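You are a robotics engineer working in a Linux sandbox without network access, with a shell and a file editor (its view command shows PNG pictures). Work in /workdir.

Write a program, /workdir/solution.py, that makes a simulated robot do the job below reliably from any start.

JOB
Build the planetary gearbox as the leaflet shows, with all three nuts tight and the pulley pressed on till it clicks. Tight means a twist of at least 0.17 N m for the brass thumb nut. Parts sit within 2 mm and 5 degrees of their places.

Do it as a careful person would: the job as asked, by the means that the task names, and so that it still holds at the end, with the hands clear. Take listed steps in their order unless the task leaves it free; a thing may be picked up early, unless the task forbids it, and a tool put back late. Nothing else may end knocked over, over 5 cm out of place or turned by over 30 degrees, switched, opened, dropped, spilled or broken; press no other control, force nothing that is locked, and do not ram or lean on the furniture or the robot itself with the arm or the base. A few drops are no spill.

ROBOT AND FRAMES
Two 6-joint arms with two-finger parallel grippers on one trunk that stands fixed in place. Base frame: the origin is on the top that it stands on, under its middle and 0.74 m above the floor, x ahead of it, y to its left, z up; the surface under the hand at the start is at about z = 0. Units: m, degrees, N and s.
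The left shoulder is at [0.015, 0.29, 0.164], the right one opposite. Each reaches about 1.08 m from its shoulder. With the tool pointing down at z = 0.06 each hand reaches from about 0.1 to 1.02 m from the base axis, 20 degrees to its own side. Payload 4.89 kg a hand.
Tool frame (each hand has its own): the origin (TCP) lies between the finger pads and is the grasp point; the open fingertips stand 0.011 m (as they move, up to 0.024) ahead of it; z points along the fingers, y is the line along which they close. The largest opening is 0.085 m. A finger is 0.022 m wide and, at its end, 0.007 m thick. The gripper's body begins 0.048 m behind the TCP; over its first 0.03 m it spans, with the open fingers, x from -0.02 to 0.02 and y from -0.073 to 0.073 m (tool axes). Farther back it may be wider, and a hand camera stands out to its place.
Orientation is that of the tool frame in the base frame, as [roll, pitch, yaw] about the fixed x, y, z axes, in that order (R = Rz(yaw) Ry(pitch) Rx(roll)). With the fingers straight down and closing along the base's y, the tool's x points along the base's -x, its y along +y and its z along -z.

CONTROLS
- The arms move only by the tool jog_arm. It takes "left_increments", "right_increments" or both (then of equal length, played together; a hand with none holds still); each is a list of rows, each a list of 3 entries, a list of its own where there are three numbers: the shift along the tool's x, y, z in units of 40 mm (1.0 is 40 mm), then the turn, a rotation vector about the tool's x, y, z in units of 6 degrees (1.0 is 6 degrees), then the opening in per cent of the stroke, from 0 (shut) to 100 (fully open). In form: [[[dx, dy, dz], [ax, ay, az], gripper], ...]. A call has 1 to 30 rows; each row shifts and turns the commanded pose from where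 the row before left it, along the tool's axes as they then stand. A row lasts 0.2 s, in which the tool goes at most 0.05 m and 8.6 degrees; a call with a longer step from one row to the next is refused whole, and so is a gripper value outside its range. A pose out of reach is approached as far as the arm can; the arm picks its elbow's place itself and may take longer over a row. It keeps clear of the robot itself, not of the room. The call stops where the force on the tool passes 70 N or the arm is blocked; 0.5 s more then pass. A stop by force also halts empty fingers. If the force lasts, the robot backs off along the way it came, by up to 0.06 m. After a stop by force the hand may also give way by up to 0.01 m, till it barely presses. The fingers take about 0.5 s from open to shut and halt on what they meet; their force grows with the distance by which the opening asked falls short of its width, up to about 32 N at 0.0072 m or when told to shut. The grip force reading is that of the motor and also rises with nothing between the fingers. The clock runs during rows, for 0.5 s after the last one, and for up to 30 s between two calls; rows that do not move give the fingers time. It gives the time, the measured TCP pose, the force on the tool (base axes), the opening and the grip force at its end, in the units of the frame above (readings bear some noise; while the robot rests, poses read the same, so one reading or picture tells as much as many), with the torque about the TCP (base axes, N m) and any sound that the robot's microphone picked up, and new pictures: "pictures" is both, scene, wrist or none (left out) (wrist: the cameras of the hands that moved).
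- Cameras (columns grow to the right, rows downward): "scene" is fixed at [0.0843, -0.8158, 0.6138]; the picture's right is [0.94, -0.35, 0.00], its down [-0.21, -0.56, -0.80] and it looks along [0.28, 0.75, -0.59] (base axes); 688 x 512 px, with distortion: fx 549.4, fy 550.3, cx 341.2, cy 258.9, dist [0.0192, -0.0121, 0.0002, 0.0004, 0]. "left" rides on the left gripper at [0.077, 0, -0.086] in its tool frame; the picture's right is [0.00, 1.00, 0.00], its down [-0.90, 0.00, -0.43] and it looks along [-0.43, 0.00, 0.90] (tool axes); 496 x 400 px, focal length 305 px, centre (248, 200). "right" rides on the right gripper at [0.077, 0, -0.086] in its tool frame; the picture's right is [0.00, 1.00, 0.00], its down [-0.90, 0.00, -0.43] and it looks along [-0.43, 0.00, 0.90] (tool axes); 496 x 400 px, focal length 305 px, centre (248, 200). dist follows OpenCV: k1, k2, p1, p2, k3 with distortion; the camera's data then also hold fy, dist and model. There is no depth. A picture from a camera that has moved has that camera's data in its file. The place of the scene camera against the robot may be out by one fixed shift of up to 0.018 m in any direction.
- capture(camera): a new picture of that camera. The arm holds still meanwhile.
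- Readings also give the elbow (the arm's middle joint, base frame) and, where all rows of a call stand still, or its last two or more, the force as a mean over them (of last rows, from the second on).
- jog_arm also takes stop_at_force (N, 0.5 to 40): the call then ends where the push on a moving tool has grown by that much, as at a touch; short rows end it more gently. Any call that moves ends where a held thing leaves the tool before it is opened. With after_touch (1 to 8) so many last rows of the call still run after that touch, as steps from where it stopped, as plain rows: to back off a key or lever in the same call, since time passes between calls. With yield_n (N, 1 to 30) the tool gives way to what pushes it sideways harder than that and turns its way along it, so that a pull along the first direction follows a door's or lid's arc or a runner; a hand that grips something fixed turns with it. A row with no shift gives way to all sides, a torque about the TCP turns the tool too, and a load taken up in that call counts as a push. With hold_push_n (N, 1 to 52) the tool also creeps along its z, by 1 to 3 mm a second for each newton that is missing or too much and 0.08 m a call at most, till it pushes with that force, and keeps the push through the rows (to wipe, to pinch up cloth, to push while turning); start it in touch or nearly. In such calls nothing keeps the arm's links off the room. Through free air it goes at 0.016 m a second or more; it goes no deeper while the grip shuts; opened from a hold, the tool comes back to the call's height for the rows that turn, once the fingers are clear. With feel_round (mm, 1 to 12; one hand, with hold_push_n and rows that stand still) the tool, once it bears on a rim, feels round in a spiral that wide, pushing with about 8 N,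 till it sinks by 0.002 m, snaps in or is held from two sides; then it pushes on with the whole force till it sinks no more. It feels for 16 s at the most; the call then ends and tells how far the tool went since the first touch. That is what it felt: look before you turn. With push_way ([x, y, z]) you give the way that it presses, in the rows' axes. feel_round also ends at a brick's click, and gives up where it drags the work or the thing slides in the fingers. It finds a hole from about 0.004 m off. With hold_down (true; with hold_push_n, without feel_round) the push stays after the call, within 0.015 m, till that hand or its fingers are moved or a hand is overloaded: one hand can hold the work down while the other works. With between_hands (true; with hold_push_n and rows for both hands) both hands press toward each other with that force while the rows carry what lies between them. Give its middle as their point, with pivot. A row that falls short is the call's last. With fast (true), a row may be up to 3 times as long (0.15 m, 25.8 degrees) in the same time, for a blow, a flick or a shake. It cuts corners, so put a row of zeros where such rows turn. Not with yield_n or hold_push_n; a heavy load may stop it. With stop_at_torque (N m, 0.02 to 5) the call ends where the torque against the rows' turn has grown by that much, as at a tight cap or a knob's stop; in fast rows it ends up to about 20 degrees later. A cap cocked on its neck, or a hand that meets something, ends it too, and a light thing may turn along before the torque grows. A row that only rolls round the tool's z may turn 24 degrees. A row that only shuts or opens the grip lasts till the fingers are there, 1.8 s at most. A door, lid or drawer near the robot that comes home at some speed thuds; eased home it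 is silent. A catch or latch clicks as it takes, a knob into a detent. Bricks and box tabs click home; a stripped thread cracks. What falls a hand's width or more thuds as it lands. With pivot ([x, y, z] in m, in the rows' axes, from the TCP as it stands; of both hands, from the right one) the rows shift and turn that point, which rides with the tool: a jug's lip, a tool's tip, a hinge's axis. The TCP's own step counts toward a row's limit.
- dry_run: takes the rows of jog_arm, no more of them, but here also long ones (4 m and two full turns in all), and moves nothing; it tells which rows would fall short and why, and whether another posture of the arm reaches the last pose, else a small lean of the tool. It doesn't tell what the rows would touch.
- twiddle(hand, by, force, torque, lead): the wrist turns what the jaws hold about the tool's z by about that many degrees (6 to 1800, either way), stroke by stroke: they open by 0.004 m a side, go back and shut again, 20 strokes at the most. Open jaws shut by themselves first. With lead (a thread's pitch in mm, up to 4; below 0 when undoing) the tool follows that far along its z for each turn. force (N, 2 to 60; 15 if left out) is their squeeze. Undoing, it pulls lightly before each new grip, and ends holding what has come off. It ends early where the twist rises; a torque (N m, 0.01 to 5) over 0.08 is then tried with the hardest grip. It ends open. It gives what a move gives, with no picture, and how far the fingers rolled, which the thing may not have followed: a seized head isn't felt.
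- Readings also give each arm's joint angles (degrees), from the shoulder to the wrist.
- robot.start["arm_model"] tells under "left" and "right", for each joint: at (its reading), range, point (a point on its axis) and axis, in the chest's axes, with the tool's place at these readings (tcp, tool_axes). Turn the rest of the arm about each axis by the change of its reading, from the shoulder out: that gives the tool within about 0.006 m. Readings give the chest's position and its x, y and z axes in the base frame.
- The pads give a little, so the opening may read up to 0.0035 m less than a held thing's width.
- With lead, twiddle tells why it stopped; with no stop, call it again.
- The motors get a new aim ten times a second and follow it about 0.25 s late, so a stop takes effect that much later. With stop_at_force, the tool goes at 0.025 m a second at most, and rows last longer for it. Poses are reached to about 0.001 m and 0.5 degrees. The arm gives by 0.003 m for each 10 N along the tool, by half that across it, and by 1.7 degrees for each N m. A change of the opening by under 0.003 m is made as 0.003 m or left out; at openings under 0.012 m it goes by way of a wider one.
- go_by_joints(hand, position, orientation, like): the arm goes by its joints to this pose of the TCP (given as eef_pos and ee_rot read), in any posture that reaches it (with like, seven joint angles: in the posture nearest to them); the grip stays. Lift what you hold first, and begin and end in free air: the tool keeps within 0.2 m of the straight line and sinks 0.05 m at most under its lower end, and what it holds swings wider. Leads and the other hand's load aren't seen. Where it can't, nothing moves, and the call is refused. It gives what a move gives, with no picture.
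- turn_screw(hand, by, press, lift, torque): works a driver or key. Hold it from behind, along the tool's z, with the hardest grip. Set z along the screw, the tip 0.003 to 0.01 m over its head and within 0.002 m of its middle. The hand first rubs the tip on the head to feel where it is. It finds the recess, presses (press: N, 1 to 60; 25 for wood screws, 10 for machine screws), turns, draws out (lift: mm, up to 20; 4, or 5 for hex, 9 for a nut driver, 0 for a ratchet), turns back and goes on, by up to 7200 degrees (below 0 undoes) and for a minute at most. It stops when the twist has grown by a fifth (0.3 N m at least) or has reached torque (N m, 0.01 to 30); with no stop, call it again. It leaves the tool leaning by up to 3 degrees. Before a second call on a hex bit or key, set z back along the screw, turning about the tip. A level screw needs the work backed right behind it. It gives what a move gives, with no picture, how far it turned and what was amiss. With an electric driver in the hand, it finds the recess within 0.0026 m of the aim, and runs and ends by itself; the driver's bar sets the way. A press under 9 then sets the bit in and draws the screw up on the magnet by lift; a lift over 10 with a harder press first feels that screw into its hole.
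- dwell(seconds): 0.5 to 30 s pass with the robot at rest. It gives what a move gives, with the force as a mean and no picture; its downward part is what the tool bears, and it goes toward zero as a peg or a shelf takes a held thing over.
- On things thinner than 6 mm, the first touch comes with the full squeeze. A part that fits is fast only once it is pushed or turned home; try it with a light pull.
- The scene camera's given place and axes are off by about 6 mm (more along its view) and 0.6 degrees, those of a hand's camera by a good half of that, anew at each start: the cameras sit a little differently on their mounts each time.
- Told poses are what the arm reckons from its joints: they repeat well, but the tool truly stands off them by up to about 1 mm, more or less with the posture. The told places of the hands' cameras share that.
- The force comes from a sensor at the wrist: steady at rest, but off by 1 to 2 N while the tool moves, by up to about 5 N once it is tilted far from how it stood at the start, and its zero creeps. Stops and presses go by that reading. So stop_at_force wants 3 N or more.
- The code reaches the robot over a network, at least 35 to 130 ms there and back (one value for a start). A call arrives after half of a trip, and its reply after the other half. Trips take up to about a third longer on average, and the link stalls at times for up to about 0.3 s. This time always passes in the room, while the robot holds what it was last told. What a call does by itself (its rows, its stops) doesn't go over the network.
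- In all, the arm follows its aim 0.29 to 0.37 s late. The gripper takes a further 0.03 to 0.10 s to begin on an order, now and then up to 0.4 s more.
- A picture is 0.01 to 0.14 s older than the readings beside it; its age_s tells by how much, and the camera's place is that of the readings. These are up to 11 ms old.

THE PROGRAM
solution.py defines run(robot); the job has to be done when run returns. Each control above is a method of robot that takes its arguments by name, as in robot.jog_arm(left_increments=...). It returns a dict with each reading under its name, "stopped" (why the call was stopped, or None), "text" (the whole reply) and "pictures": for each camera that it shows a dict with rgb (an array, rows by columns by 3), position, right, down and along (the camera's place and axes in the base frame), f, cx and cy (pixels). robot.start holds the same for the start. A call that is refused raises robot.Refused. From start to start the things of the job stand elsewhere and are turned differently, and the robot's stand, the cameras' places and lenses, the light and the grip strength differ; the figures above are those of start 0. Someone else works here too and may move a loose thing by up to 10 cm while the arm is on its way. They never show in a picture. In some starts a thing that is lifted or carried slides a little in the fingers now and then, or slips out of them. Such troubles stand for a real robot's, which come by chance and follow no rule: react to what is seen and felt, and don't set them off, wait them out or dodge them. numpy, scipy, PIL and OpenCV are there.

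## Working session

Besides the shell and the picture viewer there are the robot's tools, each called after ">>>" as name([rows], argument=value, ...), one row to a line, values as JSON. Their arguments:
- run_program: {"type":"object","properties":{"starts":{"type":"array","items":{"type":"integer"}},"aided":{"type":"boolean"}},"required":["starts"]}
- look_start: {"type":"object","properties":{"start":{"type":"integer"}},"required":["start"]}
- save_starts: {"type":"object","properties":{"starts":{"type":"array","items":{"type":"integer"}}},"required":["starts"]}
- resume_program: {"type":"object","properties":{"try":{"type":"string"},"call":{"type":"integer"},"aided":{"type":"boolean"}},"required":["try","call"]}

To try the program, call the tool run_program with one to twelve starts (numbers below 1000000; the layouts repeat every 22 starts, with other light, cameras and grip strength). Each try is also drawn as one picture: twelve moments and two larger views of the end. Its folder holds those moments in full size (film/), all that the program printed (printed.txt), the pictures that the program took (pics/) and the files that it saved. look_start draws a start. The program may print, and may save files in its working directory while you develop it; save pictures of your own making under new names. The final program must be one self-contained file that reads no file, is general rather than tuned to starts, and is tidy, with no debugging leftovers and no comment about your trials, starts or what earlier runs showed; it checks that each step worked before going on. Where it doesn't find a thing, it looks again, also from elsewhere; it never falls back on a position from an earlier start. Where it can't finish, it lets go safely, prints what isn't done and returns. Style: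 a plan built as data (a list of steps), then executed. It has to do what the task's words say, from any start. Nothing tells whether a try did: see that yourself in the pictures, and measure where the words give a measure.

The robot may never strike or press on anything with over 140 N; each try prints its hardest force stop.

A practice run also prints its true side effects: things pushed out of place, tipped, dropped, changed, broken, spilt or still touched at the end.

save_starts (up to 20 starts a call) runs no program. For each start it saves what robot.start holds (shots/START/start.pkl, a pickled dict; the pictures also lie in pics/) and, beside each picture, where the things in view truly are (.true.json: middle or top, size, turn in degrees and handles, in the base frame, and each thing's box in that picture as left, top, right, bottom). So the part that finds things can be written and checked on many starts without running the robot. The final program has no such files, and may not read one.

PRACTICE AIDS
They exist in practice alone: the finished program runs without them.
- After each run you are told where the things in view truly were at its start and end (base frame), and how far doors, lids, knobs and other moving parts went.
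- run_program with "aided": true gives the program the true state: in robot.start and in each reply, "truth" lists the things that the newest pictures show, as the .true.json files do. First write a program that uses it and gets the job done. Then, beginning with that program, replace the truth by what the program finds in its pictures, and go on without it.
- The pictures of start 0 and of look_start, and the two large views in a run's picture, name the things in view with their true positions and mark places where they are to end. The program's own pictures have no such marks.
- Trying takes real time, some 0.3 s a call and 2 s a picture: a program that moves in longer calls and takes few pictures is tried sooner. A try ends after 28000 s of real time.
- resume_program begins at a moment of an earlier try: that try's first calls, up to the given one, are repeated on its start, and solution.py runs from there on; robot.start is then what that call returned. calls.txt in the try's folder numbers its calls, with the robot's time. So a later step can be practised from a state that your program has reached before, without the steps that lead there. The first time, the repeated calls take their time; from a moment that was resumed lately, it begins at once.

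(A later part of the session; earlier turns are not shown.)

View /workdir/v/sv.png

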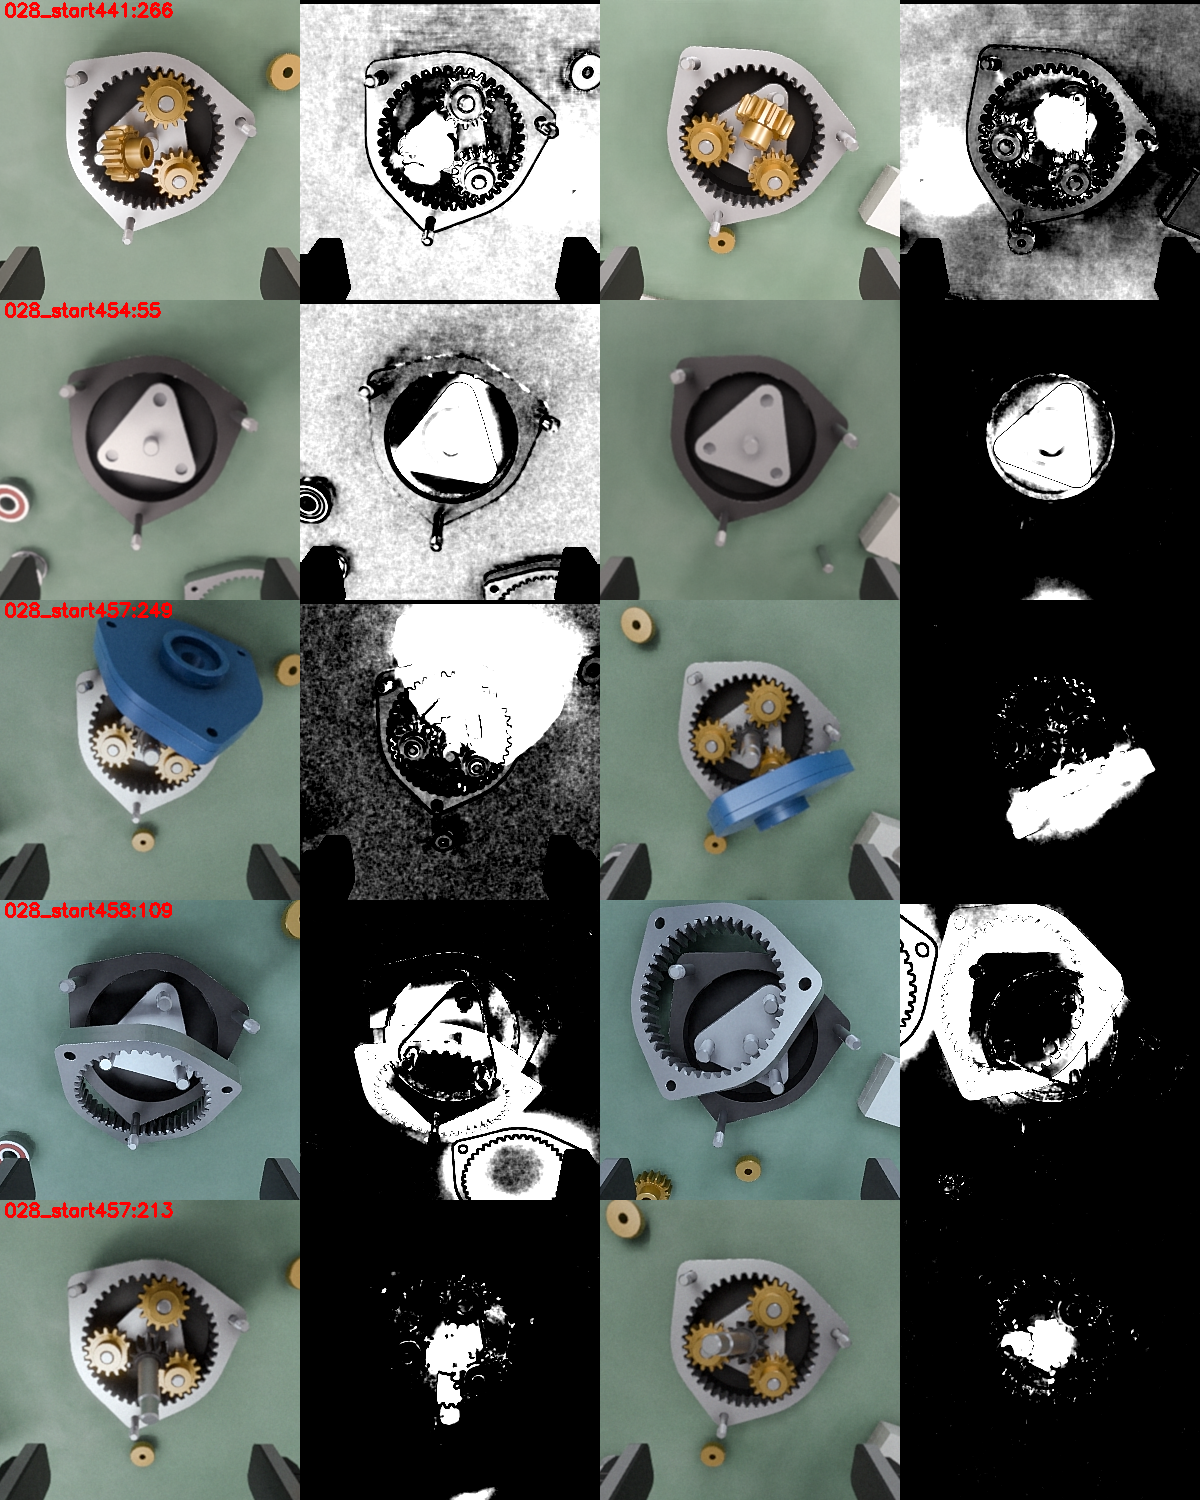

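```bash
cd /workdir && wc -l src/*.py && cat src/p1_shapes.py
```

```text
  299 src/p1_shapes.py
  450 src/p2_vision.py
  193 src/p3_arm.py
  130 src/p4_grips.py
  348 src/p5_table.py
  389 src/p6_build.py
 1809 total
import itertools
from contextlib import contextmanager
from dataclasses import dataclass, replace
from functools import cache, cached_property, partial

import cv2
import numpy as np
from scipy.spatial import cKDTree
from scipy.spatial.transform import Rotation

# ---------------------------------------------------------------- frames (mm and degrees)

X, Y, Z = np.eye(3)
NO_POINTS = np.empty((0, 3))
inv = np.linalg.inv
norm = np.linalg.norm


def frame(x=0.0, y=0.0, z=0.0, yaw=0.0, pitch=0.0, roll=0.0):
    pose = np.eye(4)
    pose[:3, :3] = Rotation.from_euler("xyz", [roll, pitch, yaw], degrees=True).as_matrix()
    pose[:3, 3] = x, y, z
    return pose


def nudged(pose, shift=(0, 0, 0), turn=(0, 0, 0)):
    """The pose shifted, and turned about its own origin, along the outer axes."""
    out = pose.copy()
    out[:3, :3] = Rotation.from_rotvec(np.radians(turn)).as_matrix() @ pose[:3, :3]
    out[:3, 3] += shift
    return out


def turn_of(matrix):
    return Rotation.from_matrix(matrix[:3, :3]).as_rotvec(degrees=True)


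def apply(pose, points):
    return np.asarray(points, float) @ pose[:3, :3].T + pose[:3, 3]


def wrap(angle, period=360.0):
    return (angle + period / 2) % period - period / 2


def unit(angle):
    return np.stack([np.cos(np.radians(angle)), np.sin(np.radians(angle))], -1)


def heading(vector):
    return np.degrees(np.arctan2(vector[1], vector[0]))


def yaw_of(pose):
    return heading(pose[:2, 0])


def lean_of(pose):
    return np.degrees(np.arccos(np.clip(pose[2, 2], -1, 1)))


# ---------------------------------------------------------------- shapes of the parts

def disc(radius, centre=(0, 0)):
    return np.asarray(centre) + radius * unit(np.arange(0, 360, 5.0))


def hull(*outlines):
    return cv2.convexHull(np.vstack(outlines).astype(np.float32))[:, 0].astype(float)


def box(x0, x1, y0, y1):
    return np.array([(x0, y0), (x1, y0), (x1, y1), (x0, y1)], float)


def toothed(count, *corners, start=0.0):
    """A gear's outline; corners are (radius, half width) of a tooth from root to tip."""
    flank = [(r, -np.degrees(w / r)) for r, w in corners]
    tooth = flank + [(r, -a) for r, a in reversed(flank)]
    return np.array([r * unit(start + 360 / count * k + a) for k in range(count) for r, a in tooth])


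def along(outline, spacing):
    """Evenly spread points of a closed outline, with their tangents."""
    steps = np.roll(outline, -1, 0) - outline
    lengths = norm(steps, axis=1)
    ends = np.cumsum(lengths)
    count = max(20, int(ends[-1] / spacing))
    run = (np.arange(count) + 0.5) * ends[-1] / count
    k = np.searchsorted(ends, run)
    tangents = steps[k] / lengths[k, None]
    return outline[k] + tangents * (run - ends[k] + lengths[k])[:, None], tangents


def lifted(points, z):
    return np.column_stack([points, np.full(len(points), z)])


@dataclass
class Prism:
    """An outline drawn out from low to high: added ('body'), taken away ('hole') or painted on ('mark')."""
    role: str
    outline: np.ndarray
    low: float
    high: float
    face: str = "steel"
    side: str = None
    bevel: float = 0.0


class Shape:
    """A solid made of prisms. period is the turn about z after which it looks the same (0: round);
    falls are the rolls at which it can lie when it has fallen over."""

    def __init__(self, prisms, period=0, spacing=1.5, falls=()):
        self.prisms, self.period, self.falls = prisms, period, falls
        self.radius = max(norm(p.outline, axis=1).max() for p in prisms)
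        self.height = max(p.high for p in prisms)
        self.levels = np.unique([z for p in prisms for z in (p.low, p.high)])
        self.grid = max(0.2, self.radius / 320)
        self.half = int(self.radius / self.grid) + 3
        self.slabs = np.zeros((len(self.levels) + 1, 2 * self.half, 2 * self.half), np.uint8)
        for p in prisms:
            corners = np.round((p.outline / self.grid + self.half) * 16).astype(np.int32)
            for k in np.flatnonzero((self.levels > p.low) & (self.levels <= p.high)):
                cv2.fillPoly(self.slabs[k], [corners], int(p.role == "body"), shift=4)
        self.creases = self._creases(spacing)
        self.skin = self._skin(2 * spacing)

    def holds(self, points):
        cells = np.clip(np.round(points[..., :2] / self.grid).astype(int) + self.half, 0, 2 * self.half - 1)
        return self.slabs[np.searchsorted(self.levels, points[..., 2]), cells[..., 1], cells[..., 0]] > 0

    def _creases(self, spacing):
        found = []
        for p in self.prisms:
            points, tangents = along(p.outline, spacing)
            tangents = lifted(tangents, 0)
            outward = np.cross(tangents, Z)
            for z in {p.low, p.high}:
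                rim = lifted(points, z)
                filled = sum(self.holds(rim + 2 * self.grid * a * outward + 0.2 * b * Z).astype(int)
                             for a in (-1, 1) for b in (-1, 1))
                keep = (filled % 2 == 1) | (p.role == "mark")
                found.append(np.c_[rim, tangents, rim - p.bevel * outward][keep])
        return np.vstack(found)

    def _skin(self, spacing):
        """Points spread over the surface."""
        marks = np.arange(-self.radius, self.radius, 1.5 * spacing)
        plane = np.array(list(itertools.product(marks, marks)))
        faces = [lifted(plane[self.holds(lifted(plane, z - 0.1)) != self.holds(lifted(plane, z + 0.1))], z)
                 for z in self.levels]
        walls = [lifted(along(p.outline, spacing)[0], z) for p in self.prisms if p.role != "mark"
                 for z in np.linspace(p.low, p.high, int((p.high - p.low) / spacing / 2) + 2)]
        return np.vstack(faces + walls)

    def resting(self, roll, yaw=0.0):
        """The pose in which it lies on the table at this roll, with its middle over the origin."""
        pose = frame(yaw=yaw, roll=roll)
        return nudged(pose, [*-self.height / 2 * pose[:2, 2], -apply(pose, self.skin)[:, 2].min()])

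    def edges(self, eye):
        """Rows of (point, tangent, point as it shows): creases, and round bodies' flanks as seen from eye."""
        found = [self.creases]
        for p in self.prisms:
            centre = p.outline.mean(0)
            radii = norm(p.outline - centre, axis=1)
            away = norm(eye[:2] - centre)
            if p.role == "body" and np.ptp(radii) < 1e-6 and len(radii) > 4 and away > 1.5 * radii[0]:
                levels = np.arange(p.low + 1.5, p.high - 1, 1.5)
                for sign in (-1, 1):
                    angle = heading(eye[:2] - centre) + sign * np.degrees(np.arccos(radii[0] / away))
                    line = np.c_[np.tile(centre + (radii[0] + 0.3) * unit(angle), (len(levels), 1)), levels]
                    found.append(np.c_[line, np.tile(Z, (len(levels), 1)), line - np.r_[0.3 * unit(angle), 0]])
        return np.vstack(found)


STUD_CIRCLE, PIN_CIRCLE = 54.0, 27.0
STUD_ANGLES, PIN_ANGLES = (90, 210, 330), (30, 150, 270)
STUDS = [tuple(STUD_CIRCLE * unit(a)) for a in STUD_ANGLES]
PIN_HOLES = [tuple(PIN_CIRCLE * unit(a)) for a in PIN_ANGLES]
FLANGE = hull(disc(51), *[disc(8.5, c) for c in STUDS])
RING_TEETH, PLANET_TEETH, SUN_TEETH = 42, 15, 12
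LEAFLET_SLOPE = 63.0


def bearing(outer, inner, height, seal, paint):
    return Shape([Prism("body", disc(outer), 0, height, "steel", "mirror"),
                  *[Prism("mark", disc(r), z, z, face) for z in (0, height)
                    for r, face in zip(seal, (paint, "steel"))],
                  Prism("hole", disc(inner), 0, height, "mirror")], falls=(90,))


SHAPES = {
    "housing": Shape([Prism("body", FLANGE, 0, 29.3, "dark", "mirror"),
                      Prism("hole", disc(42.2), 13.6, 29.3, "dark"),
                      Prism("hole", disc(21.4), 7.5, 13.6, "dark"),
                      Prism("hole", disc(15), 0, 7.5, "mirror"),
                      *[Prism("body", disc(2.8, c), 29.3, 69, "steel", "mirror", 0.4) for c in STUDS]], 120, 3),
    "large bearing": bearing(21, 10, 12, (18, 13), "dark"),
    "carrier": Shape([Prism("body", disc(10), 0, 21, "steel", "mirror"),
                      Prism("body", hull(*[disc(9, c) for c in PIN_HOLES]), 21, 29, "steel", "mirror"),
                      *[Prism("hole", disc(4.15, c), 23, 29, "mirror") for c in PIN_HOLES],
                      Prism("body", disc(4.05), 29, 42),
                      Prism("body", disc(5), 29, 41.05)], 120, falls=(-57, -143)),
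    "pin": Shape([Prism("body", disc(3.05), 0, 30, "steel", "mirror"),
                  Prism("body", disc(4), 0.95, 29.05, "steel", "mirror")], 0, 0.8, (90,)),
    "ring gear": Shape([Prism("body", FLANGE, 0, 14, "steel", "mirror"),
                        Prism("hole", toothed(RING_TEETH, (40.8, 2.6), (42.6, 1.8), (44.1, 1.0), start=90),
                              0, 14, "open"),
                        *[Prism("hole", disc(3.1, c), 0, 14, "mirror") for c in STUDS]], 120, 2.5),
    "planet gear": Shape([Prism("body", toothed(PLANET_TEETH, (12.7, 1.5), (16.3, 0.6)), 0, 12, "brass"),
                          Prism("body", disc(9), 12, 22, "brass"),
                          Prism("hole", disc(4.1), 0, 22, "brass")], 24, 1.2, (90, 180)),
    "sun gear": Shape([Prism("body", toothed(SUN_TEETH, (10, 1.6), (13.4, 0.5)), 0, 12, "dark", "mirror"),
                       Prism("body", disc(6), 12, 45.5, "steel", "mirror"),
                       Prism("body", disc(5), 45.5, 59, "steel", "mirror", 0.6)], 30, 1.2, (100,)),
    "cover": Shape([Prism("body", FLANGE, 0, 18, "blue"),
                    *[Prism("hole", disc(3.25, c), 0, 18, "blue") for c in STUDS],
                    Prism("body", disc(21), 18, 28, "blue"),
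                    Prism("hole", disc(16.2), 22, 28, "blue"),
                    Prism("hole", disc(8), 0, 22, "mirror")], 120, 2.5),
    "thumb nut": Shape([Prism("body", disc(6.5), 0, 5, "brass"),
                        Prism("body", disc(10.9), 5, 14, "brass", bevel=0.4),
                        Prism("hole", disc(3.05), 0, 14, "brass")], falls=(48, 90, 180)),
    "small bearing": bearing(16, 6, 10, (13.5, 8.7), "red"),
    "pulley": Shape([Prism("body", disc(17), 0, 1, "mirror"),
                     Prism("body", disc(15.2), 1, 15, "steel", "mirror"),
                     Prism("body", disc(17), 15, 16),
                     Prism("hole", disc(5.05), 0, 16, "mirror")], falls=(90,)),
    "shaft rest": Shape([Prism("body", box(-85, 85, -22, 22), 0, 22)], 180, 3),
    "leaflet": Shape([Prism("body", box(0, 297, -210, 210), -1, 0)], 360, 5),
    "leaflet foot": Shape([Prism("body", box(3, 193, -210, 210), 0, 1)], 360, 8),
    "stand": Shape([Prism("body", disc(50), 0, 25), Prism("body", disc(41), 25, 78),
                    Prism("body", box(-125, 79, -31, 31), 78, 103), Prism("body", disc(20, (-8, 0)), 103, 190),
                    Prism("body", disc(35, (-35, 0)), 190, 380)], 360, 3),
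}
SAME_BOTH_ENDS = ("large bearing", "pin", "small bearing", "pulley")


@dataclass(eq=False)
class Thing:
    """A thing at its pose; detail is in pixels to the millimetre of the picture in which it was found."""
    kind: str
    pose: np.ndarray
    score: float = 0.0
    detail: float = 0.0

    @property
    def shape(self):
        return SHAPES[self.kind]

    @property
    def middle(self):
        return apply(self.pose, [0, 0, self.shape.height / 2])

    @property
    def skin(self):
        return apply(self.pose, self.shape.skin)

    def at(self, pose):
        return replace(self, pose=pose)

    def covers(self, point):
        """Whether the point lies over the thing, or so near its middle that nothing else can stand there."""
        inside = cv2.pointPolygonTest(np.float32(hull(self.skin[:, :2])), point[:2].tolist(), True)
        return inside > -2 or norm((point - self.middle)[:2]) < 12

    def sinks_into(self, other):
        """Whether much of it would lie within the other."""
        core = self.middle + 0.85 * (self.skin - self.middle)
        core = core[self.shape.holds(apply(inv(self.pose), core))]
        return other.shape.holds(apply(inv(other.pose), core)).mean() > 0.15

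    def excludes(self, other):
        """Whether the two cannot both be where they were seen."""
        small, large = sorted((self, other), key=lambda thing: thing.shape.radius)
        if large.kind == "ring gear" and norm((small.middle - large.middle)[:2]) + small.shape.radius < 42:
            return False
        return large.covers(small.middle) or small.covers(large.middle)


def finger_reach(gap):
    """How far the fingertips stand ahead of the TCP at this opening."""
    return np.sqrt(56.6 ** 2 - (gap / 2 - 5.4) ** 2) - 31.9


def finger_blocks(gap):
    """Boxes (x0, x1, y0, y1, z0, z1) in the tool frame that enclose pad, finger and linkage on either side."""
    tip, face = finger_reach(gap), gap / 2
    half = [(11, face, face + 6.5, tip - 38, tip),
            (8, face + 6.5, face + 13, tip - 40, tip - 6),
            (15, face - 1, face + 22, tip - 55, tip - 37),
            (19, min(face, 6), face + 31, tip - 75, tip - 46),
            (19, 6, 58 + face * 0.36, -92, tip - 46 - max(0, 24 - face))]
    return [(-x, x, *sorted((s * y0, s * y1)), z0, z1) for s in (-1, 1) for x, y0, y1, z0, z1 in half]
```

```bash
cd /workdir && cat src/p2_vision.py
```

```text
# ---------------------------------------------------------------- measuring in pictures

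RAY = np.r_[0.7, 1.1, 1.6, np.arange(2.2, 30, 1.0), np.arange(30, 110, 2.0)]
ON_TABLE = (8, 8, 0, 0, 0, 8)

# How much a pixel speaks for a surface if it looks like: mat, light, dark, brass, blue, red.
SURFACES = {"open": (0, 0, 0, 0, 0, 0),
            "steel": (-1, 1, 0.1, -1, -1, -0.3),
            "mirror": (-0.05, 0.45, 0.5, -0.2, -0.2, -0.2),
            "dark": (-0.7, 0.25, 1, -1, -1, -1),
            "brass": (-1, 0, 0.3, 1, -1, 0),
            "blue": (-1, -0.7, 0.3, -1, 1, -1),
            "red": (-1, -0.2, -0.3, -0.3, -1, 1.5)}
LABELS = {name: k + 1 for k, name in enumerate(SURFACES)}


def ramp(values, low, high):
    return np.clip((values - low) / (high - low), 0, 1)


def grown(mask, pixels):
    return cv2.distanceTransform((mask == 0).astype(np.uint8), cv2.DIST_L2, 5) <= pixels + 0.5


class View:
    """A hand camera's picture, with the pose of the tool and the camera's mount on it."""

    def __init__(self, picture, tool, mount, gap):
        self.picture, self.rgb, self.tool, self.mount, self.gap = picture, picture["rgb"], tool, mount, gap
        self.focal, self.centre = picture["f"], np.array([picture["cx"], picture["cy"]]) - 0.5
        self.tones = cv2.GaussianBlur(np.sqrt(self.rgb.astype(np.float32) * 255), (0, 0), 0.6)
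        dx, dy = (cv2.Sobel(self.tones, -1, *d) / 8 for d in ((1, 0), (0, 1)))
        self.tensor = np.dstack([(dx * dx).sum(2), (dx * dy).sum(2), (dy * dy).sum(2)])
        self.grain = np.sqrt(np.median(self.tensor[..., 0] + self.tensor[..., 2]))
        fingers = np.zeros(self.rgb.shape[:2], np.uint8)
        for x0, x1, y0, y1, z0, z1 in finger_blocks(gap):
            corners = list(itertools.product((x0, x1), (y0, y1), (max(z0, -70), z1)))
            cv2.fillConvexPoly(fingers, hull(self.project(corners, inv(mount))).astype(np.int32), 1)
        self.clear = np.pad(~grown(fingers, 3)[4:-4, 4:-4], 4)

    @property
    def camera(self):
        return self.tool @ self.mount

    def project(self, points, seen=None):
        """Pixels of points; seen takes them to the camera's frame (from the base frame if left out)."""
        local = apply(inv(self.camera) if seen is None else seen, points)
        return self.centre + self.focal * local[..., :2] / np.maximum(local[..., 2:], 1.0)

    def ground(self, pixels, z=0.0):
        """Where the rays through pixels meet the level z."""
        camera = self.camera
        rays = lifted((np.atleast_2d(pixels) - self.centre) / self.focal, 1) @ camera[:3, :3].T
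        return camera[:3, 3] + rays * (z - camera[2, 3]) / np.minimum(rays[:, 2:], -0.02)

    def detail(self, point):
        """Pixels to the millimetre at that point."""
        return self.focal / max(apply(inv(self.camera), point)[2], 100.0)

    def sample(self, image, pixels):
        cells = np.clip(np.round(pixels).astype(int), 0, np.array(self.clear.shape[::-1]) - 1)
        return image[cells[..., 1], cells[..., 0]]

    def share_shown(self, thing):
        return self.sample(self.clear, self.project(thing.skin)).mean()

    @cached_property
    def looks(self):
        """For each pixel, how far it looks like mat, light, dark, brass, blue and red."""
        logs = np.log(cv2.GaussianBlur(self.rgb.astype(np.float32), (0, 0), 0.7) + 8)
        colour = np.dstack([logs[..., 0] - logs[..., 1], logs[..., 2] - logs[..., 1], logs.mean(2)])
        greenness = -(colour[..., 0] + colour[..., 1]) - abs(colour[..., 0] - colour[..., 1]) / 2
        mat = (self.clear & (greenness > np.percentile(greenness[self.clear], 85) - 0.1)).astype(np.float32)
        for width in (15, 6):
            small = cv2.resize(np.dstack([colour * mat[..., None], mat]), None, fx=0.25, fy=0.25,
                               interpolation=cv2.INTER_AREA)
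            around = cv2.GaussianBlur(small, (0, 0), width) + 0.02 * small.mean((0, 1))
            mat_colour = cv2.resize(around[..., :3] / around[..., 3:], mat.shape[::-1])
            red, blue, light = np.moveaxis(colour - mat_colour, 2, 0)
            grey, warm = 4.3 * red + 3.2 * blue, 0.6 * red - 0.8 * blue
            brass = ramp(np.minimum(warm - 0.08, -0.03 - blue), 0, 0.12)
            shares = [brass, ramp(-warm, 0.12, 0.25), ramp(red, 0.28, 0.42) * (1 - brass)]
            plain = np.clip(1 - sum(shares), 0, 1)
            other = plain * np.maximum(ramp(grey, 0.2, 0.6), ramp(-light, 0.8, 1.2))
            dark = ramp(-light, 0.15, 0.55)
            mat = ((plain - other > 0.9) & self.clear).astype(np.float32)
        return np.dstack([plain - other, other * (1 - dark), other * dark, *shares]).astype(np.float32)

    @cached_property
    def gains(self):
        """For each kind of surface, how much each pixel speaks for it."""
        return np.moveaxis(self.looks @ np.float32(list(SURFACES.values())).T, 2, 0) * self.clear

    def paint(self, thing, corner=(0, 0), size=None, scale=1.0):
        """The thing's surfaces as labels, in a window of the picture."""
        canvas = np.zeros(self.clear.shape if size is None else size[::-1], np.uint8)
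        seen = inv(self.camera) @ thing.pose
        from_above = inv(seen)[2, 3] > thing.shape.height / 2
        prisms = thing.shape.prisms
        if not from_above:
            bodies = [p for p in prisms if p.role == "body"]
            prisms = bodies[::-1] + [p for p in prisms if p.role != "body" and p.low == 0]
        for p in prisms:
            far, near = (((self.project(lifted(p.outline, z), seen) - corner + 0.5) * scale - 0.5) * 16
                         for z in ((p.low, p.high) if from_above else (p.high, p.low)))
            if p.role == "body":
                cv2.fillConvexPoly(canvas, hull(far, near).astype(np.int32), LABELS[p.side or p.face], shift=4)
            if p.high > 0 or not from_above:
                cv2.fillPoly(canvas, [near.astype(np.int32)], LABELS[p.face], shift=4)
        return canvas

    def edges(self, thing, others=()):
        """The thing's edge points that are in sight, with their pixels and the normals there."""
        seen = inv(self.camera) @ thing.pose
        eye = inv(seen)[:3, 3]
        rows = thing.shape.edges(eye)
        rows = rows[self.sample(self.clear, self.project(rows[:, 6:], seen))]
        for solid in [thing, *others]:
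            toward = eye - rows[:, :3]
            rays = rows[:, None, :3] + RAY[:, None] * (toward / norm(toward, axis=1)[:, None])[:, None]
            rows = rows[~solid.shape.holds(apply(inv(solid.pose) @ thing.pose, rays)).any(1)]
        pixels = self.project(rows[:, 6:], seen)
        run = self.project(rows[:, 6:] + 0.1 * rows[:, 3:6], seen) - pixels
        normals = run[:, ::-1] * [1, -1] / np.maximum(norm(run, axis=1), 1e-9)[:, None]
        return apply(thing.pose, rows[:, 6:]), pixels, normals

    def support(self, pixels, normals):
        """How well each pixel lies on an edge with that normal, from 0 to 1."""
        grid = pixels.reshape(-1, len(normals), 2).astype(np.float32)
        xx, xy, yy = np.moveaxis(cv2.remap(self.tensor, grid, None, cv2.INTER_LINEAR), 2, 0)
        nx, ny = normals.T
        across = np.maximum(xx * nx * nx + 2 * xy * nx * ny + yy * ny * ny, 0)
        strength = np.maximum(np.sqrt(across) - np.sqrt(np.maximum(xx + yy - across, 0)), 0)
        return strength / (strength + 3 + 2 * self.grain)

    def nearest_edges(self, pixels, normals, reach):
        """The edge found along each normal within reach pixels, with a weight."""
        steps = np.arange(-reach - 1, reach + 1.01, 0.25)
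        lines = pixels[:, None] + steps[:, None] * normals[:, None]
        tangents = normals[:, None, ::-1] * [1, -1]
        profile = sum(cv2.remap(self.tones, (lines + k * tangents).astype(np.float32), None, cv2.INTER_CUBIC)
                      for k in (-1, 0, 1)) / 3
        slope, steps = norm(profile[:, 6:] - profile[:, :-6], axis=2) / 1.5, steps[4:-4]
        left, mid, right = slope[:, :-2], slope[:, 1:-1], slope[:, 2:]
        peaks = mid * ((mid >= left) & (mid > right))
        best = np.arange(len(pixels)), (np.sqrt(peaks) * np.exp(-(steps / reach) ** 2)).argmax(1)
        bend = np.minimum(left[best] - 2 * mid[best] + right[best], -1e-6)
        offset = steps[best[1]] + np.clip(0.125 * (left[best] - right[best]) / bend, -0.25, 0.25)
        return pixels + offset[:, None] * normals, peaks[best] ** 2 / (peaks[best] ** 2 + (4 + 3 * self.grain) ** 2)


def edge_score(thing, view, others=()):
    _, pixels, normals = view.edges(thing, others)
    return view.support(pixels, normals).mean() if len(pixels) >= 12 else 0.0


def likeness(thing, view, others=()):
    """The edge score, less what so few edge points as are in sight may have by chance."""
    _, pixels, normals = view.edges(thing, others)
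    return view.support(pixels, normals).mean() - len(pixels) ** -0.5 if len(pixels) >= 12 else 0.0


def spread(reaches, axes=(X, Y), step=0.5):
    """A grid of shifts along the axes."""
    marks = [np.arange(-reach, reach + step / 2, step) for reach in reaches]
    return np.array(list(itertools.product(*marks))) @ np.array(axes)


def search(thing, view, shifts, turns=(0,), others=()):
    """The thing at the best of the poses that these shifts and turns about its own axis give."""
    best = 0.0, thing
    for turn in turns:
        turned = thing.at(thing.pose @ frame(yaw=turn))
        points, _, normals = view.edges(turned, others)
        if len(points) >= 12:
            scores = view.support(view.project(points + shifts[:, None]), normals).mean(1)
            if scores.max() > best[0]:
                best = scores.max(), thing.at(nudged(turned.pose, shifts[scores.argmax()]))
    return best[1]


def fit(group, views, freedom=ON_TABLE, others=(), reaches=(3, 2, 1.5, 1.5), mount_freedom=(0,) * 6):
    """Lays the edges of a rigid group of things on those in the views, and gives the group so moved. Freedom is
    the expected error, as three shifts and three turns. With mount_freedom the views' mount is corrected as well."""
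    sigma = np.array([*freedom, *mount_freedom], float)
    free = np.flatnonzero(sigma)
    mount, pivot, change = views[0].mount, frame(*group[0].middle), np.zeros(12)

    def motion(x):
        return nudged(pivot, x[:3], x[3:6]) @ inv(pivot)

    def misfit(x, matches):
        seen_from, moved = mount @ nudged(np.eye(4), x[6:9], x[9:]), motion(x) @ inv(motion(change))
        return np.concatenate([((view.project(points, inv(view.tool @ seen_from) @ moved) - found) * normals).sum(1)
                               for view, points, normals, found, _ in matches])

    for reach in reaches:
        placed, matches = [thing.at(motion(change) @ thing.pose) for thing in group], []
        for view, thing in itertools.product(views, placed):
            points, pixels, normals = view.edges(thing, [*others, *(t for t in placed if t is not thing)])
            if len(points) >= 12:
                matches.append((view, points, normals, *view.nearest_edges(pixels, normals, reach)))
        if not matches:
            break
        trust = np.concatenate([m[-1] for m in matches])
        base = misfit(change, matches)
        slopes = np.array([(misfit(change + 0.01 * np.eye(12)[k], matches) - base) / 0.01 for k in free]).T
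        step = np.zeros(len(free))
        for _ in range(5):
            weighted = slopes.T * trust / (1 + ((base + slopes @ step) / (0.3 * reach)) ** 2)
            step = -np.linalg.solve(weighted @ slopes + np.diag(sigma[free] ** -2.0),
                                    weighted @ base + change[free] / sigma[free] ** 2)
        change[free] += step
        if any(mount_freedom):
            for view in views:
                view.mount = mount @ nudged(np.eye(4), change[6:9], change[9:])
    return [thing.at(motion(change) @ thing.pose) for thing in group]


# ---------------------------------------------------------------- finding things in pictures

WORK_AREA = np.array([(-60, -560), (650, 560)])


@cache
def attitudes(kind):
    """The poses, by roll, in which a thing of this kind may lie."""
    shape = SHAPES[kind]
    upright = np.arange(0, shape.period, 8) if shape.period > 100 else [0]
    return {roll: [shape.resting(roll, yaw) for yaw in (np.arange(0, 360, 15) if roll % 180 else upright)]
            for roll in (0, *shape.falls)}


def best_match(view, gains, centre, extent, kind, poses):
    """Slides the kind's picture in these poses over the pixels within extent of centre; gives the best gain and
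    the thing that has it."""
    shape, centre = SHAPES[kind], np.round(centre).astype(int)
    size = np.hypot(shape.radius, shape.height / 2)
    radius = 1.3 * size * view.detail(view.ground(centre, shape.height / 2)[0])
    shrink = max(1, int(radius / 18))
    half = int(radius / shrink) + 2
    slack = (extent // shrink + half // 2 + 1).astype(int)
    corner = centre - (half + slack) * shrink
    window = np.float32([[1, 0, -corner[0]], [0, 1, -corner[1]]]), tuple((2 * (half + slack) * shrink).tolist())
    maps, best = {}, (-np.inf, None)
    for pose in poses:
        level = apply(pose, [0, 0, shape.height / 2])[2]
        anchor = view.ground(centre, level)[0] * [1, 1, 0]
        labels = view.paint(Thing(kind, nudged(pose, anchor)), centre - half * shrink, (2 * half, 2 * half), 1 / shrink)
        total = np.zeros(2 * slack[::-1] + 1, np.float32)
        for label in np.unique(labels[labels > 0]):
            if label not in maps:
                maps[label] = cv2.resize(cv2.warpAffine(gains[label - 1], *window), None, fx=1 / shrink, fy=1 / shrink,
                                         interpolation=cv2.INTER_AREA)
            total += cv2.matchTemplate(maps[label], (labels == label).astype(np.float32), cv2.TM_CCORR)
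        _, gain, _, peak = cv2.minMaxLoc(total)
        if gain * shrink ** 2 > best[0]:
            place = view.ground(centre + (peak - slack) * shrink, level)[0] * [1, 1, 0]
            best = gain * shrink ** 2, Thing(kind, nudged(pose, place), detail=view.detail(place))
    return best


def refined(thing, view, others=()):
    """The thing with its edges laid on the picture's, and with the score of that."""
    period = thing.shape.period
    turns = np.arange(-15, 15, 1.5 if period > 100 else 3) if period else (0,)
    thing = search(thing, view, spread((3, 3), step=0.75 if period > 100 else 0.5), turns, others)
    thing, = fit([thing], [view], others=others, reaches=(5, 3, 2, 1.5, 1.5) if period > 100 else (2, 1.5, 1.5))
    return replace(thing, score=edge_score(thing, view, others))


def relocate(thing, view, reach, others=()):
    """An upright flanged part, found again within about that reach of where it was thought to be."""
    poses = [frame(z=thing.pose[2, 3], yaw=yaw_of(thing.pose) + turn) for turn in range(-56, 60, 8)]
    for distance in (reach, 0):
        extent = np.full(2, distance * view.detail(thing.middle))
        thing = best_match(view, view.gains, view.project(thing.middle), extent, thing.kind, poses)[1]
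    return refined(thing, view, others)


def identify(view, gains, blob, kinds):
    """The thing that explains a blob best, or None."""
    pixels = np.argwhere(blob)[:, ::-1]
    centre, extent = (pixels.min(0) + pixels.max(0)) / 2, np.ptp(pixels, axis=0) / 2
    square = view.detail(view.ground(centre)[0]) ** 2
    evidence = dict(zip(SURFACES, np.maximum(gains[:, blob], 0).sum(1) / square))
    matches = []
    for kind in kinds:
        shape = SHAPES[kind]
        if 0.15 < max(evidence[p.face] for p in shape.prisms if p.role == "body") / shape.radius ** 2 \
                and blob.sum() / square < 12 * shape.radius * max(shape.radius, shape.height):
            matches += [best_match(view, gains, centre, extent, kind, poses) for poses in attitudes(kind).values()]
    top = max([gain for gain, _ in matches], default=0)
    rated = []
    for gain, thing in sorted(matches, key=lambda m: -m[0])[:5]:
        if gain > max(0.7 * top, 3):
            thing = refined(thing, view)
            labels = view.paint(thing)
            gain = sum(gains[k - 1][labels == k].sum() for k in LABELS.values())
            rated.append((gain / top + thing.score + 0.08 * (lean_of(thing.pose) < 5), thing))
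    return max(rated, key=lambda r: r[0])[1] if rated else None


def detect(view, kinds, known=()):
    """The things of these kinds that stand wholly in view, apart from the known ones."""
    free = view.clear.copy()
    for thing in known:
        free &= ~grown(view.paint(thing) > 0, 3 + 4 * view.detail(thing.pose[:3, 3]))
    ground = view.ground(np.indices(free.shape)[::-1].reshape(2, -1).T)[:, :2]
    in_area = ((WORK_AREA[0] < ground) & (ground < WORK_AREA[1])).all(1).reshape(free.shape)
    gains = view.gains * free
    left = free & in_area & (view.looks[..., 0] < 0.6)
    found = []
    for _ in range(40):
        count, blobs, stats, _ = cv2.connectedComponentsWithStats(left.astype(np.uint8))
        if count < 2 or stats[1:, 4].max() < 8:
            break
        blob = blobs == 1 + stats[1:, 4].argmax()
        thing = identify(view, gains, blob, kinds)
        covered = grown(view.paint(thing) > LABELS["open"], 2 + 3 * thing.detail) if thing else blob
        if thing is None or thing.score < 0.3 or view.share_shown(thing) < 0.9 or not (covered & blob).any():
            covered |= blob
        else:
            found.append(thing)
        left &= ~covered
        gains *= ~covered
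    return found


def is_gone(thing, view):
    """Whether the view shows bare mat where the thing should be."""
    solid = view.paint(thing) > 0
    near = grown(solid, 6 * view.detail(thing.middle))
    if not solid.any() or view.share_shown(thing) < 0.95:
        return False
    return (near & (view.looks[..., 0] < 0.7)).sum() < 0.1 * solid.sum()


def in_fingers(expected, view):
    """The part that the fingers hold, and whether it is still as they took it or has slid or swung."""
    tool, wide, spin = view.tool, float(expected.shape.radius > 30), 3 * bool(expected.shape.period)
    pads = tool @ frame(z=finger_reach(view.gap) - 4)
    aside = apply(inv(tool), expected.middle)[1]

    def slid(swing, sag, play, depth):
        swung = expected.at(pads @ frame(pitch=swing, roll=sag * np.sign(aside)) @ inv(pads) @ expected.pose)
        return search(swung, view, spread((play, depth), (tool[:3, 0], swung.pose[:3, 2])) - depth * swung.pose[:3, 2])

    rating = partial(likeness, view=view)
    kept, = fit([slid(0, 0, 1.5, 0)], [view], (1, 1, wide, wide, wide, spin))
    guesses = [slid(0, 0, 1, 10)]
    if edge_score(kept, view) < 0.5:
        turns = itertools.product(range(-45, 46, 3), range(0, 19, 2) if abs(aside) > 20 else [0])
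        guesses += sorted((slid(swing, sag, 2, 10) for swing, sag in turns), key=rating)[-4:]
    moved = max((fit([guess], [view], (1, 1, 1, 2, 2, spin))[0] for guess in guesses), key=rating)
    LOG("held", fmt(inv(tool) @ expected.pose), "best", fmt(inv(tool) @ kept.pose), "other", fmt(inv(tool) @ moved.pose), np.round([edge_score(kept, view), edge_score(moved, view)], 2), round(rating(moved) - rating(kept), 2))  #D
    if rating(moved) > rating(kept) + 0.1 and norm(moved.skin - expected.skin, axis=1).max() > 3:
        return moved, False
    return kept if edge_score(kept, view) > 0.42 else expected, True


def changes(view, before, motion):
    """For each pixel, how far it differs from an earlier view from the same place; motion leads back to then."""
    corners = np.float32(box(100, 400, 50, 250))
    warp = cv2.getPerspectiveTransform(np.float32(before.project(apply(motion, view.ground(corners, 40)))), corners)
    old, near = cv2.warpPerspective(before.tones, warp, view.clear.shape[::-1]), np.ones((3, 3))
    beyond = np.maximum(view.tones - cv2.dilate(old, near), cv2.erode(old, near) - view.tones).max(2)
    return ramp(beyond - 3 * view.grain, 2, 12) * view.clear


def any_attitude(kind):
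    """Poses, with its middle at the origin, that cover all the ways in which a part may have come to rest."""
    shape = SHAPES[kind]
    step, steepest = (8, 64) if shape.radius > 50 else (15, 90 if kind in SAME_BOTH_ENDS else 180)
    spins = np.arange(0, shape.period or 1, 10)
    for tilt in range(0, steepest + 1, step):
        for bearing in np.linspace(0, 360, int(360 / step * unit(tilt)[1]) + 1, endpoint=False):
            yield from (frame(yaw=bearing, roll=tilt) @ frame(z=-shape.height / 2, yaw=spin) for spin in spins)


def find_stray(kind, views, changed, built):
    """The part that has fallen on or against the gearbox, or None; changed tells where the first views differ
    from those taken before."""
    shape, first, second = SHAPES[kind], *views[:2]
    size = np.hypot(shape.radius, shape.height / 2)
    places = spread((90, 90, 51), (X, Y, Z), 3) + [*built[0].middle[:2], 54]
    votes = np.min([view.sample(cv2.GaussianBlur(change, (0, 0), 0.6 * size * view.detail(built[0].middle)),
                                view.project(places)) for view, change in zip(views, changed)], axis=0)
    LOG("stray votes", votes.max().round(2), places[votes.argmax()].round())  #D
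    if votes.max() < 0.04:
        return None
    centre = places[votes.argmax()]
    sight = (centre - first.camera[:3, 3]) / norm(centre - first.camera[:3, 3])
    across, along_sight = spread((size / 2 + 2,) * 2, first.camera[:3, :2].T, 1), spread((12,), [sight], 1)

    def rating(thing):
        return np.mean([likeness(thing, view, built) for view in views])

    def settled(thing):
        for reaches in ((6, 4, 3, 2), (3, 2, 1.5)):
            thing, = fit([thing], views, (4, 4, 4, 10, 10, 10), built, reaches)
            thing = search(thing, first, np.zeros((1, 3)), np.arange(-15, 15, 1.5) if shape.period else (0,), built)
        return thing

    guesses = [search(search(Thing(kind, nudged(pose, centre)), first, across), second, along_sight)
               for pose in any_attitude(kind)]
    found = [settled(thing) for thing in sorted(guesses, key=lambda t: -sum(edge_score(t, v) for v in views))[:25]]
    gearbox = cKDTree(np.vstack([solid.skin for solid in built]))
    found = [thing for thing in found if not any(map(thing.sinks_into, built))]
    best = max(found, key=rating, default=None)
    LOG("stray", best and (fmt(best.pose), best.middle.round(1), round(lean_of(best.pose)), round(rating(best), 2)))  #D
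    return best if best and rating(best) > 0.3 and gearbox.query(best.skin)[0].min() < 7 else None


def find_leaflet(views):
    """The leaflet and its foot, by the lower edge and the sides with which it stands out from the mat."""
    def rim(inset):
        return [(inset, y, 0) for y in np.linspace(-200, 200, 15)] + \
               [(x, side * (210 - inset), 0) for x in (15, 30, 50, 70, 90) for side in (-1, 1)]

    sheet = frame(470, pitch=-LEAFLET_SLOPE)
    for reaches, step, turns in (((160, 320), 8, range(-20, 21, 2)), ((12, 12), 2, np.arange(-3, 3.1, 0.5))):
        points, shifts = np.array(rim(step) + rim(40) + rim(-step)), spread(reaches, step=step)
        wanted, rated = np.repeat([-1, -1, 1], len(points) // 3), []
        for turn in turns:
            pose = nudged(sheet, turn=turn * Z)
            places = apply(pose, points) + shifts[:, None]
            votes = np.hstack([v.sample((v.looks[..., 0] - 0.5) * v.clear, v.project(places)) * wanted for v in views])
            scores = np.minimum(votes, 4 * votes).sum(1)
            rated.append((scores.max(), nudged(pose, shifts[scores.argmax()])))
        sheet = max(rated, key=lambda r: r[0])[1]
    return Thing("leaflet", sheet), Thing("leaflet foot", sheet @ frame(pitch=LEAFLET_SLOPE))


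def find_mount(part, views):
    """The camera's place on the hand, from views of a large part from all sides; None if they do not agree."""
    sightings = [relocate(part, view, 20) for view in views]
    x, y, *slip = np.linalg.lstsq(np.vstack([np.c_[np.eye(2), -view.tool[:2, :2]] for view in views]),
                                  np.concatenate([thing.middle[:2] for thing in sightings]), rcond=None)[0]
    for view in views:
        view.mount = nudged(view.mount, [*slip, 0])
    part = part.at(frame(x, y, 0, yaw_of(max(sightings, key=lambda thing: thing.score).pose)))
    for reaches in ((8, 6, 4, 3, 2), (3, 2, 1.5, 1.5)):
        part = max((part.at(part.pose @ frame(yaw=turn)) for turn in np.arange(-9, 10, 1.5)),
                   key=lambda thing: sum(edge_score(thing, view) for view in views))
        part, = fit([part], views, reaches=reaches, mount_freedom=(5, 5, 5, 1, 1, 1))
    LOG("calibration", part.kind, fmt(part.pose), fmt(views[0].mount), np.round([edge_score(part, v) for v in views], 2))  #D
    return views[0].mount if min(edge_score(part, view) for view in views) > 0.45 else None
```

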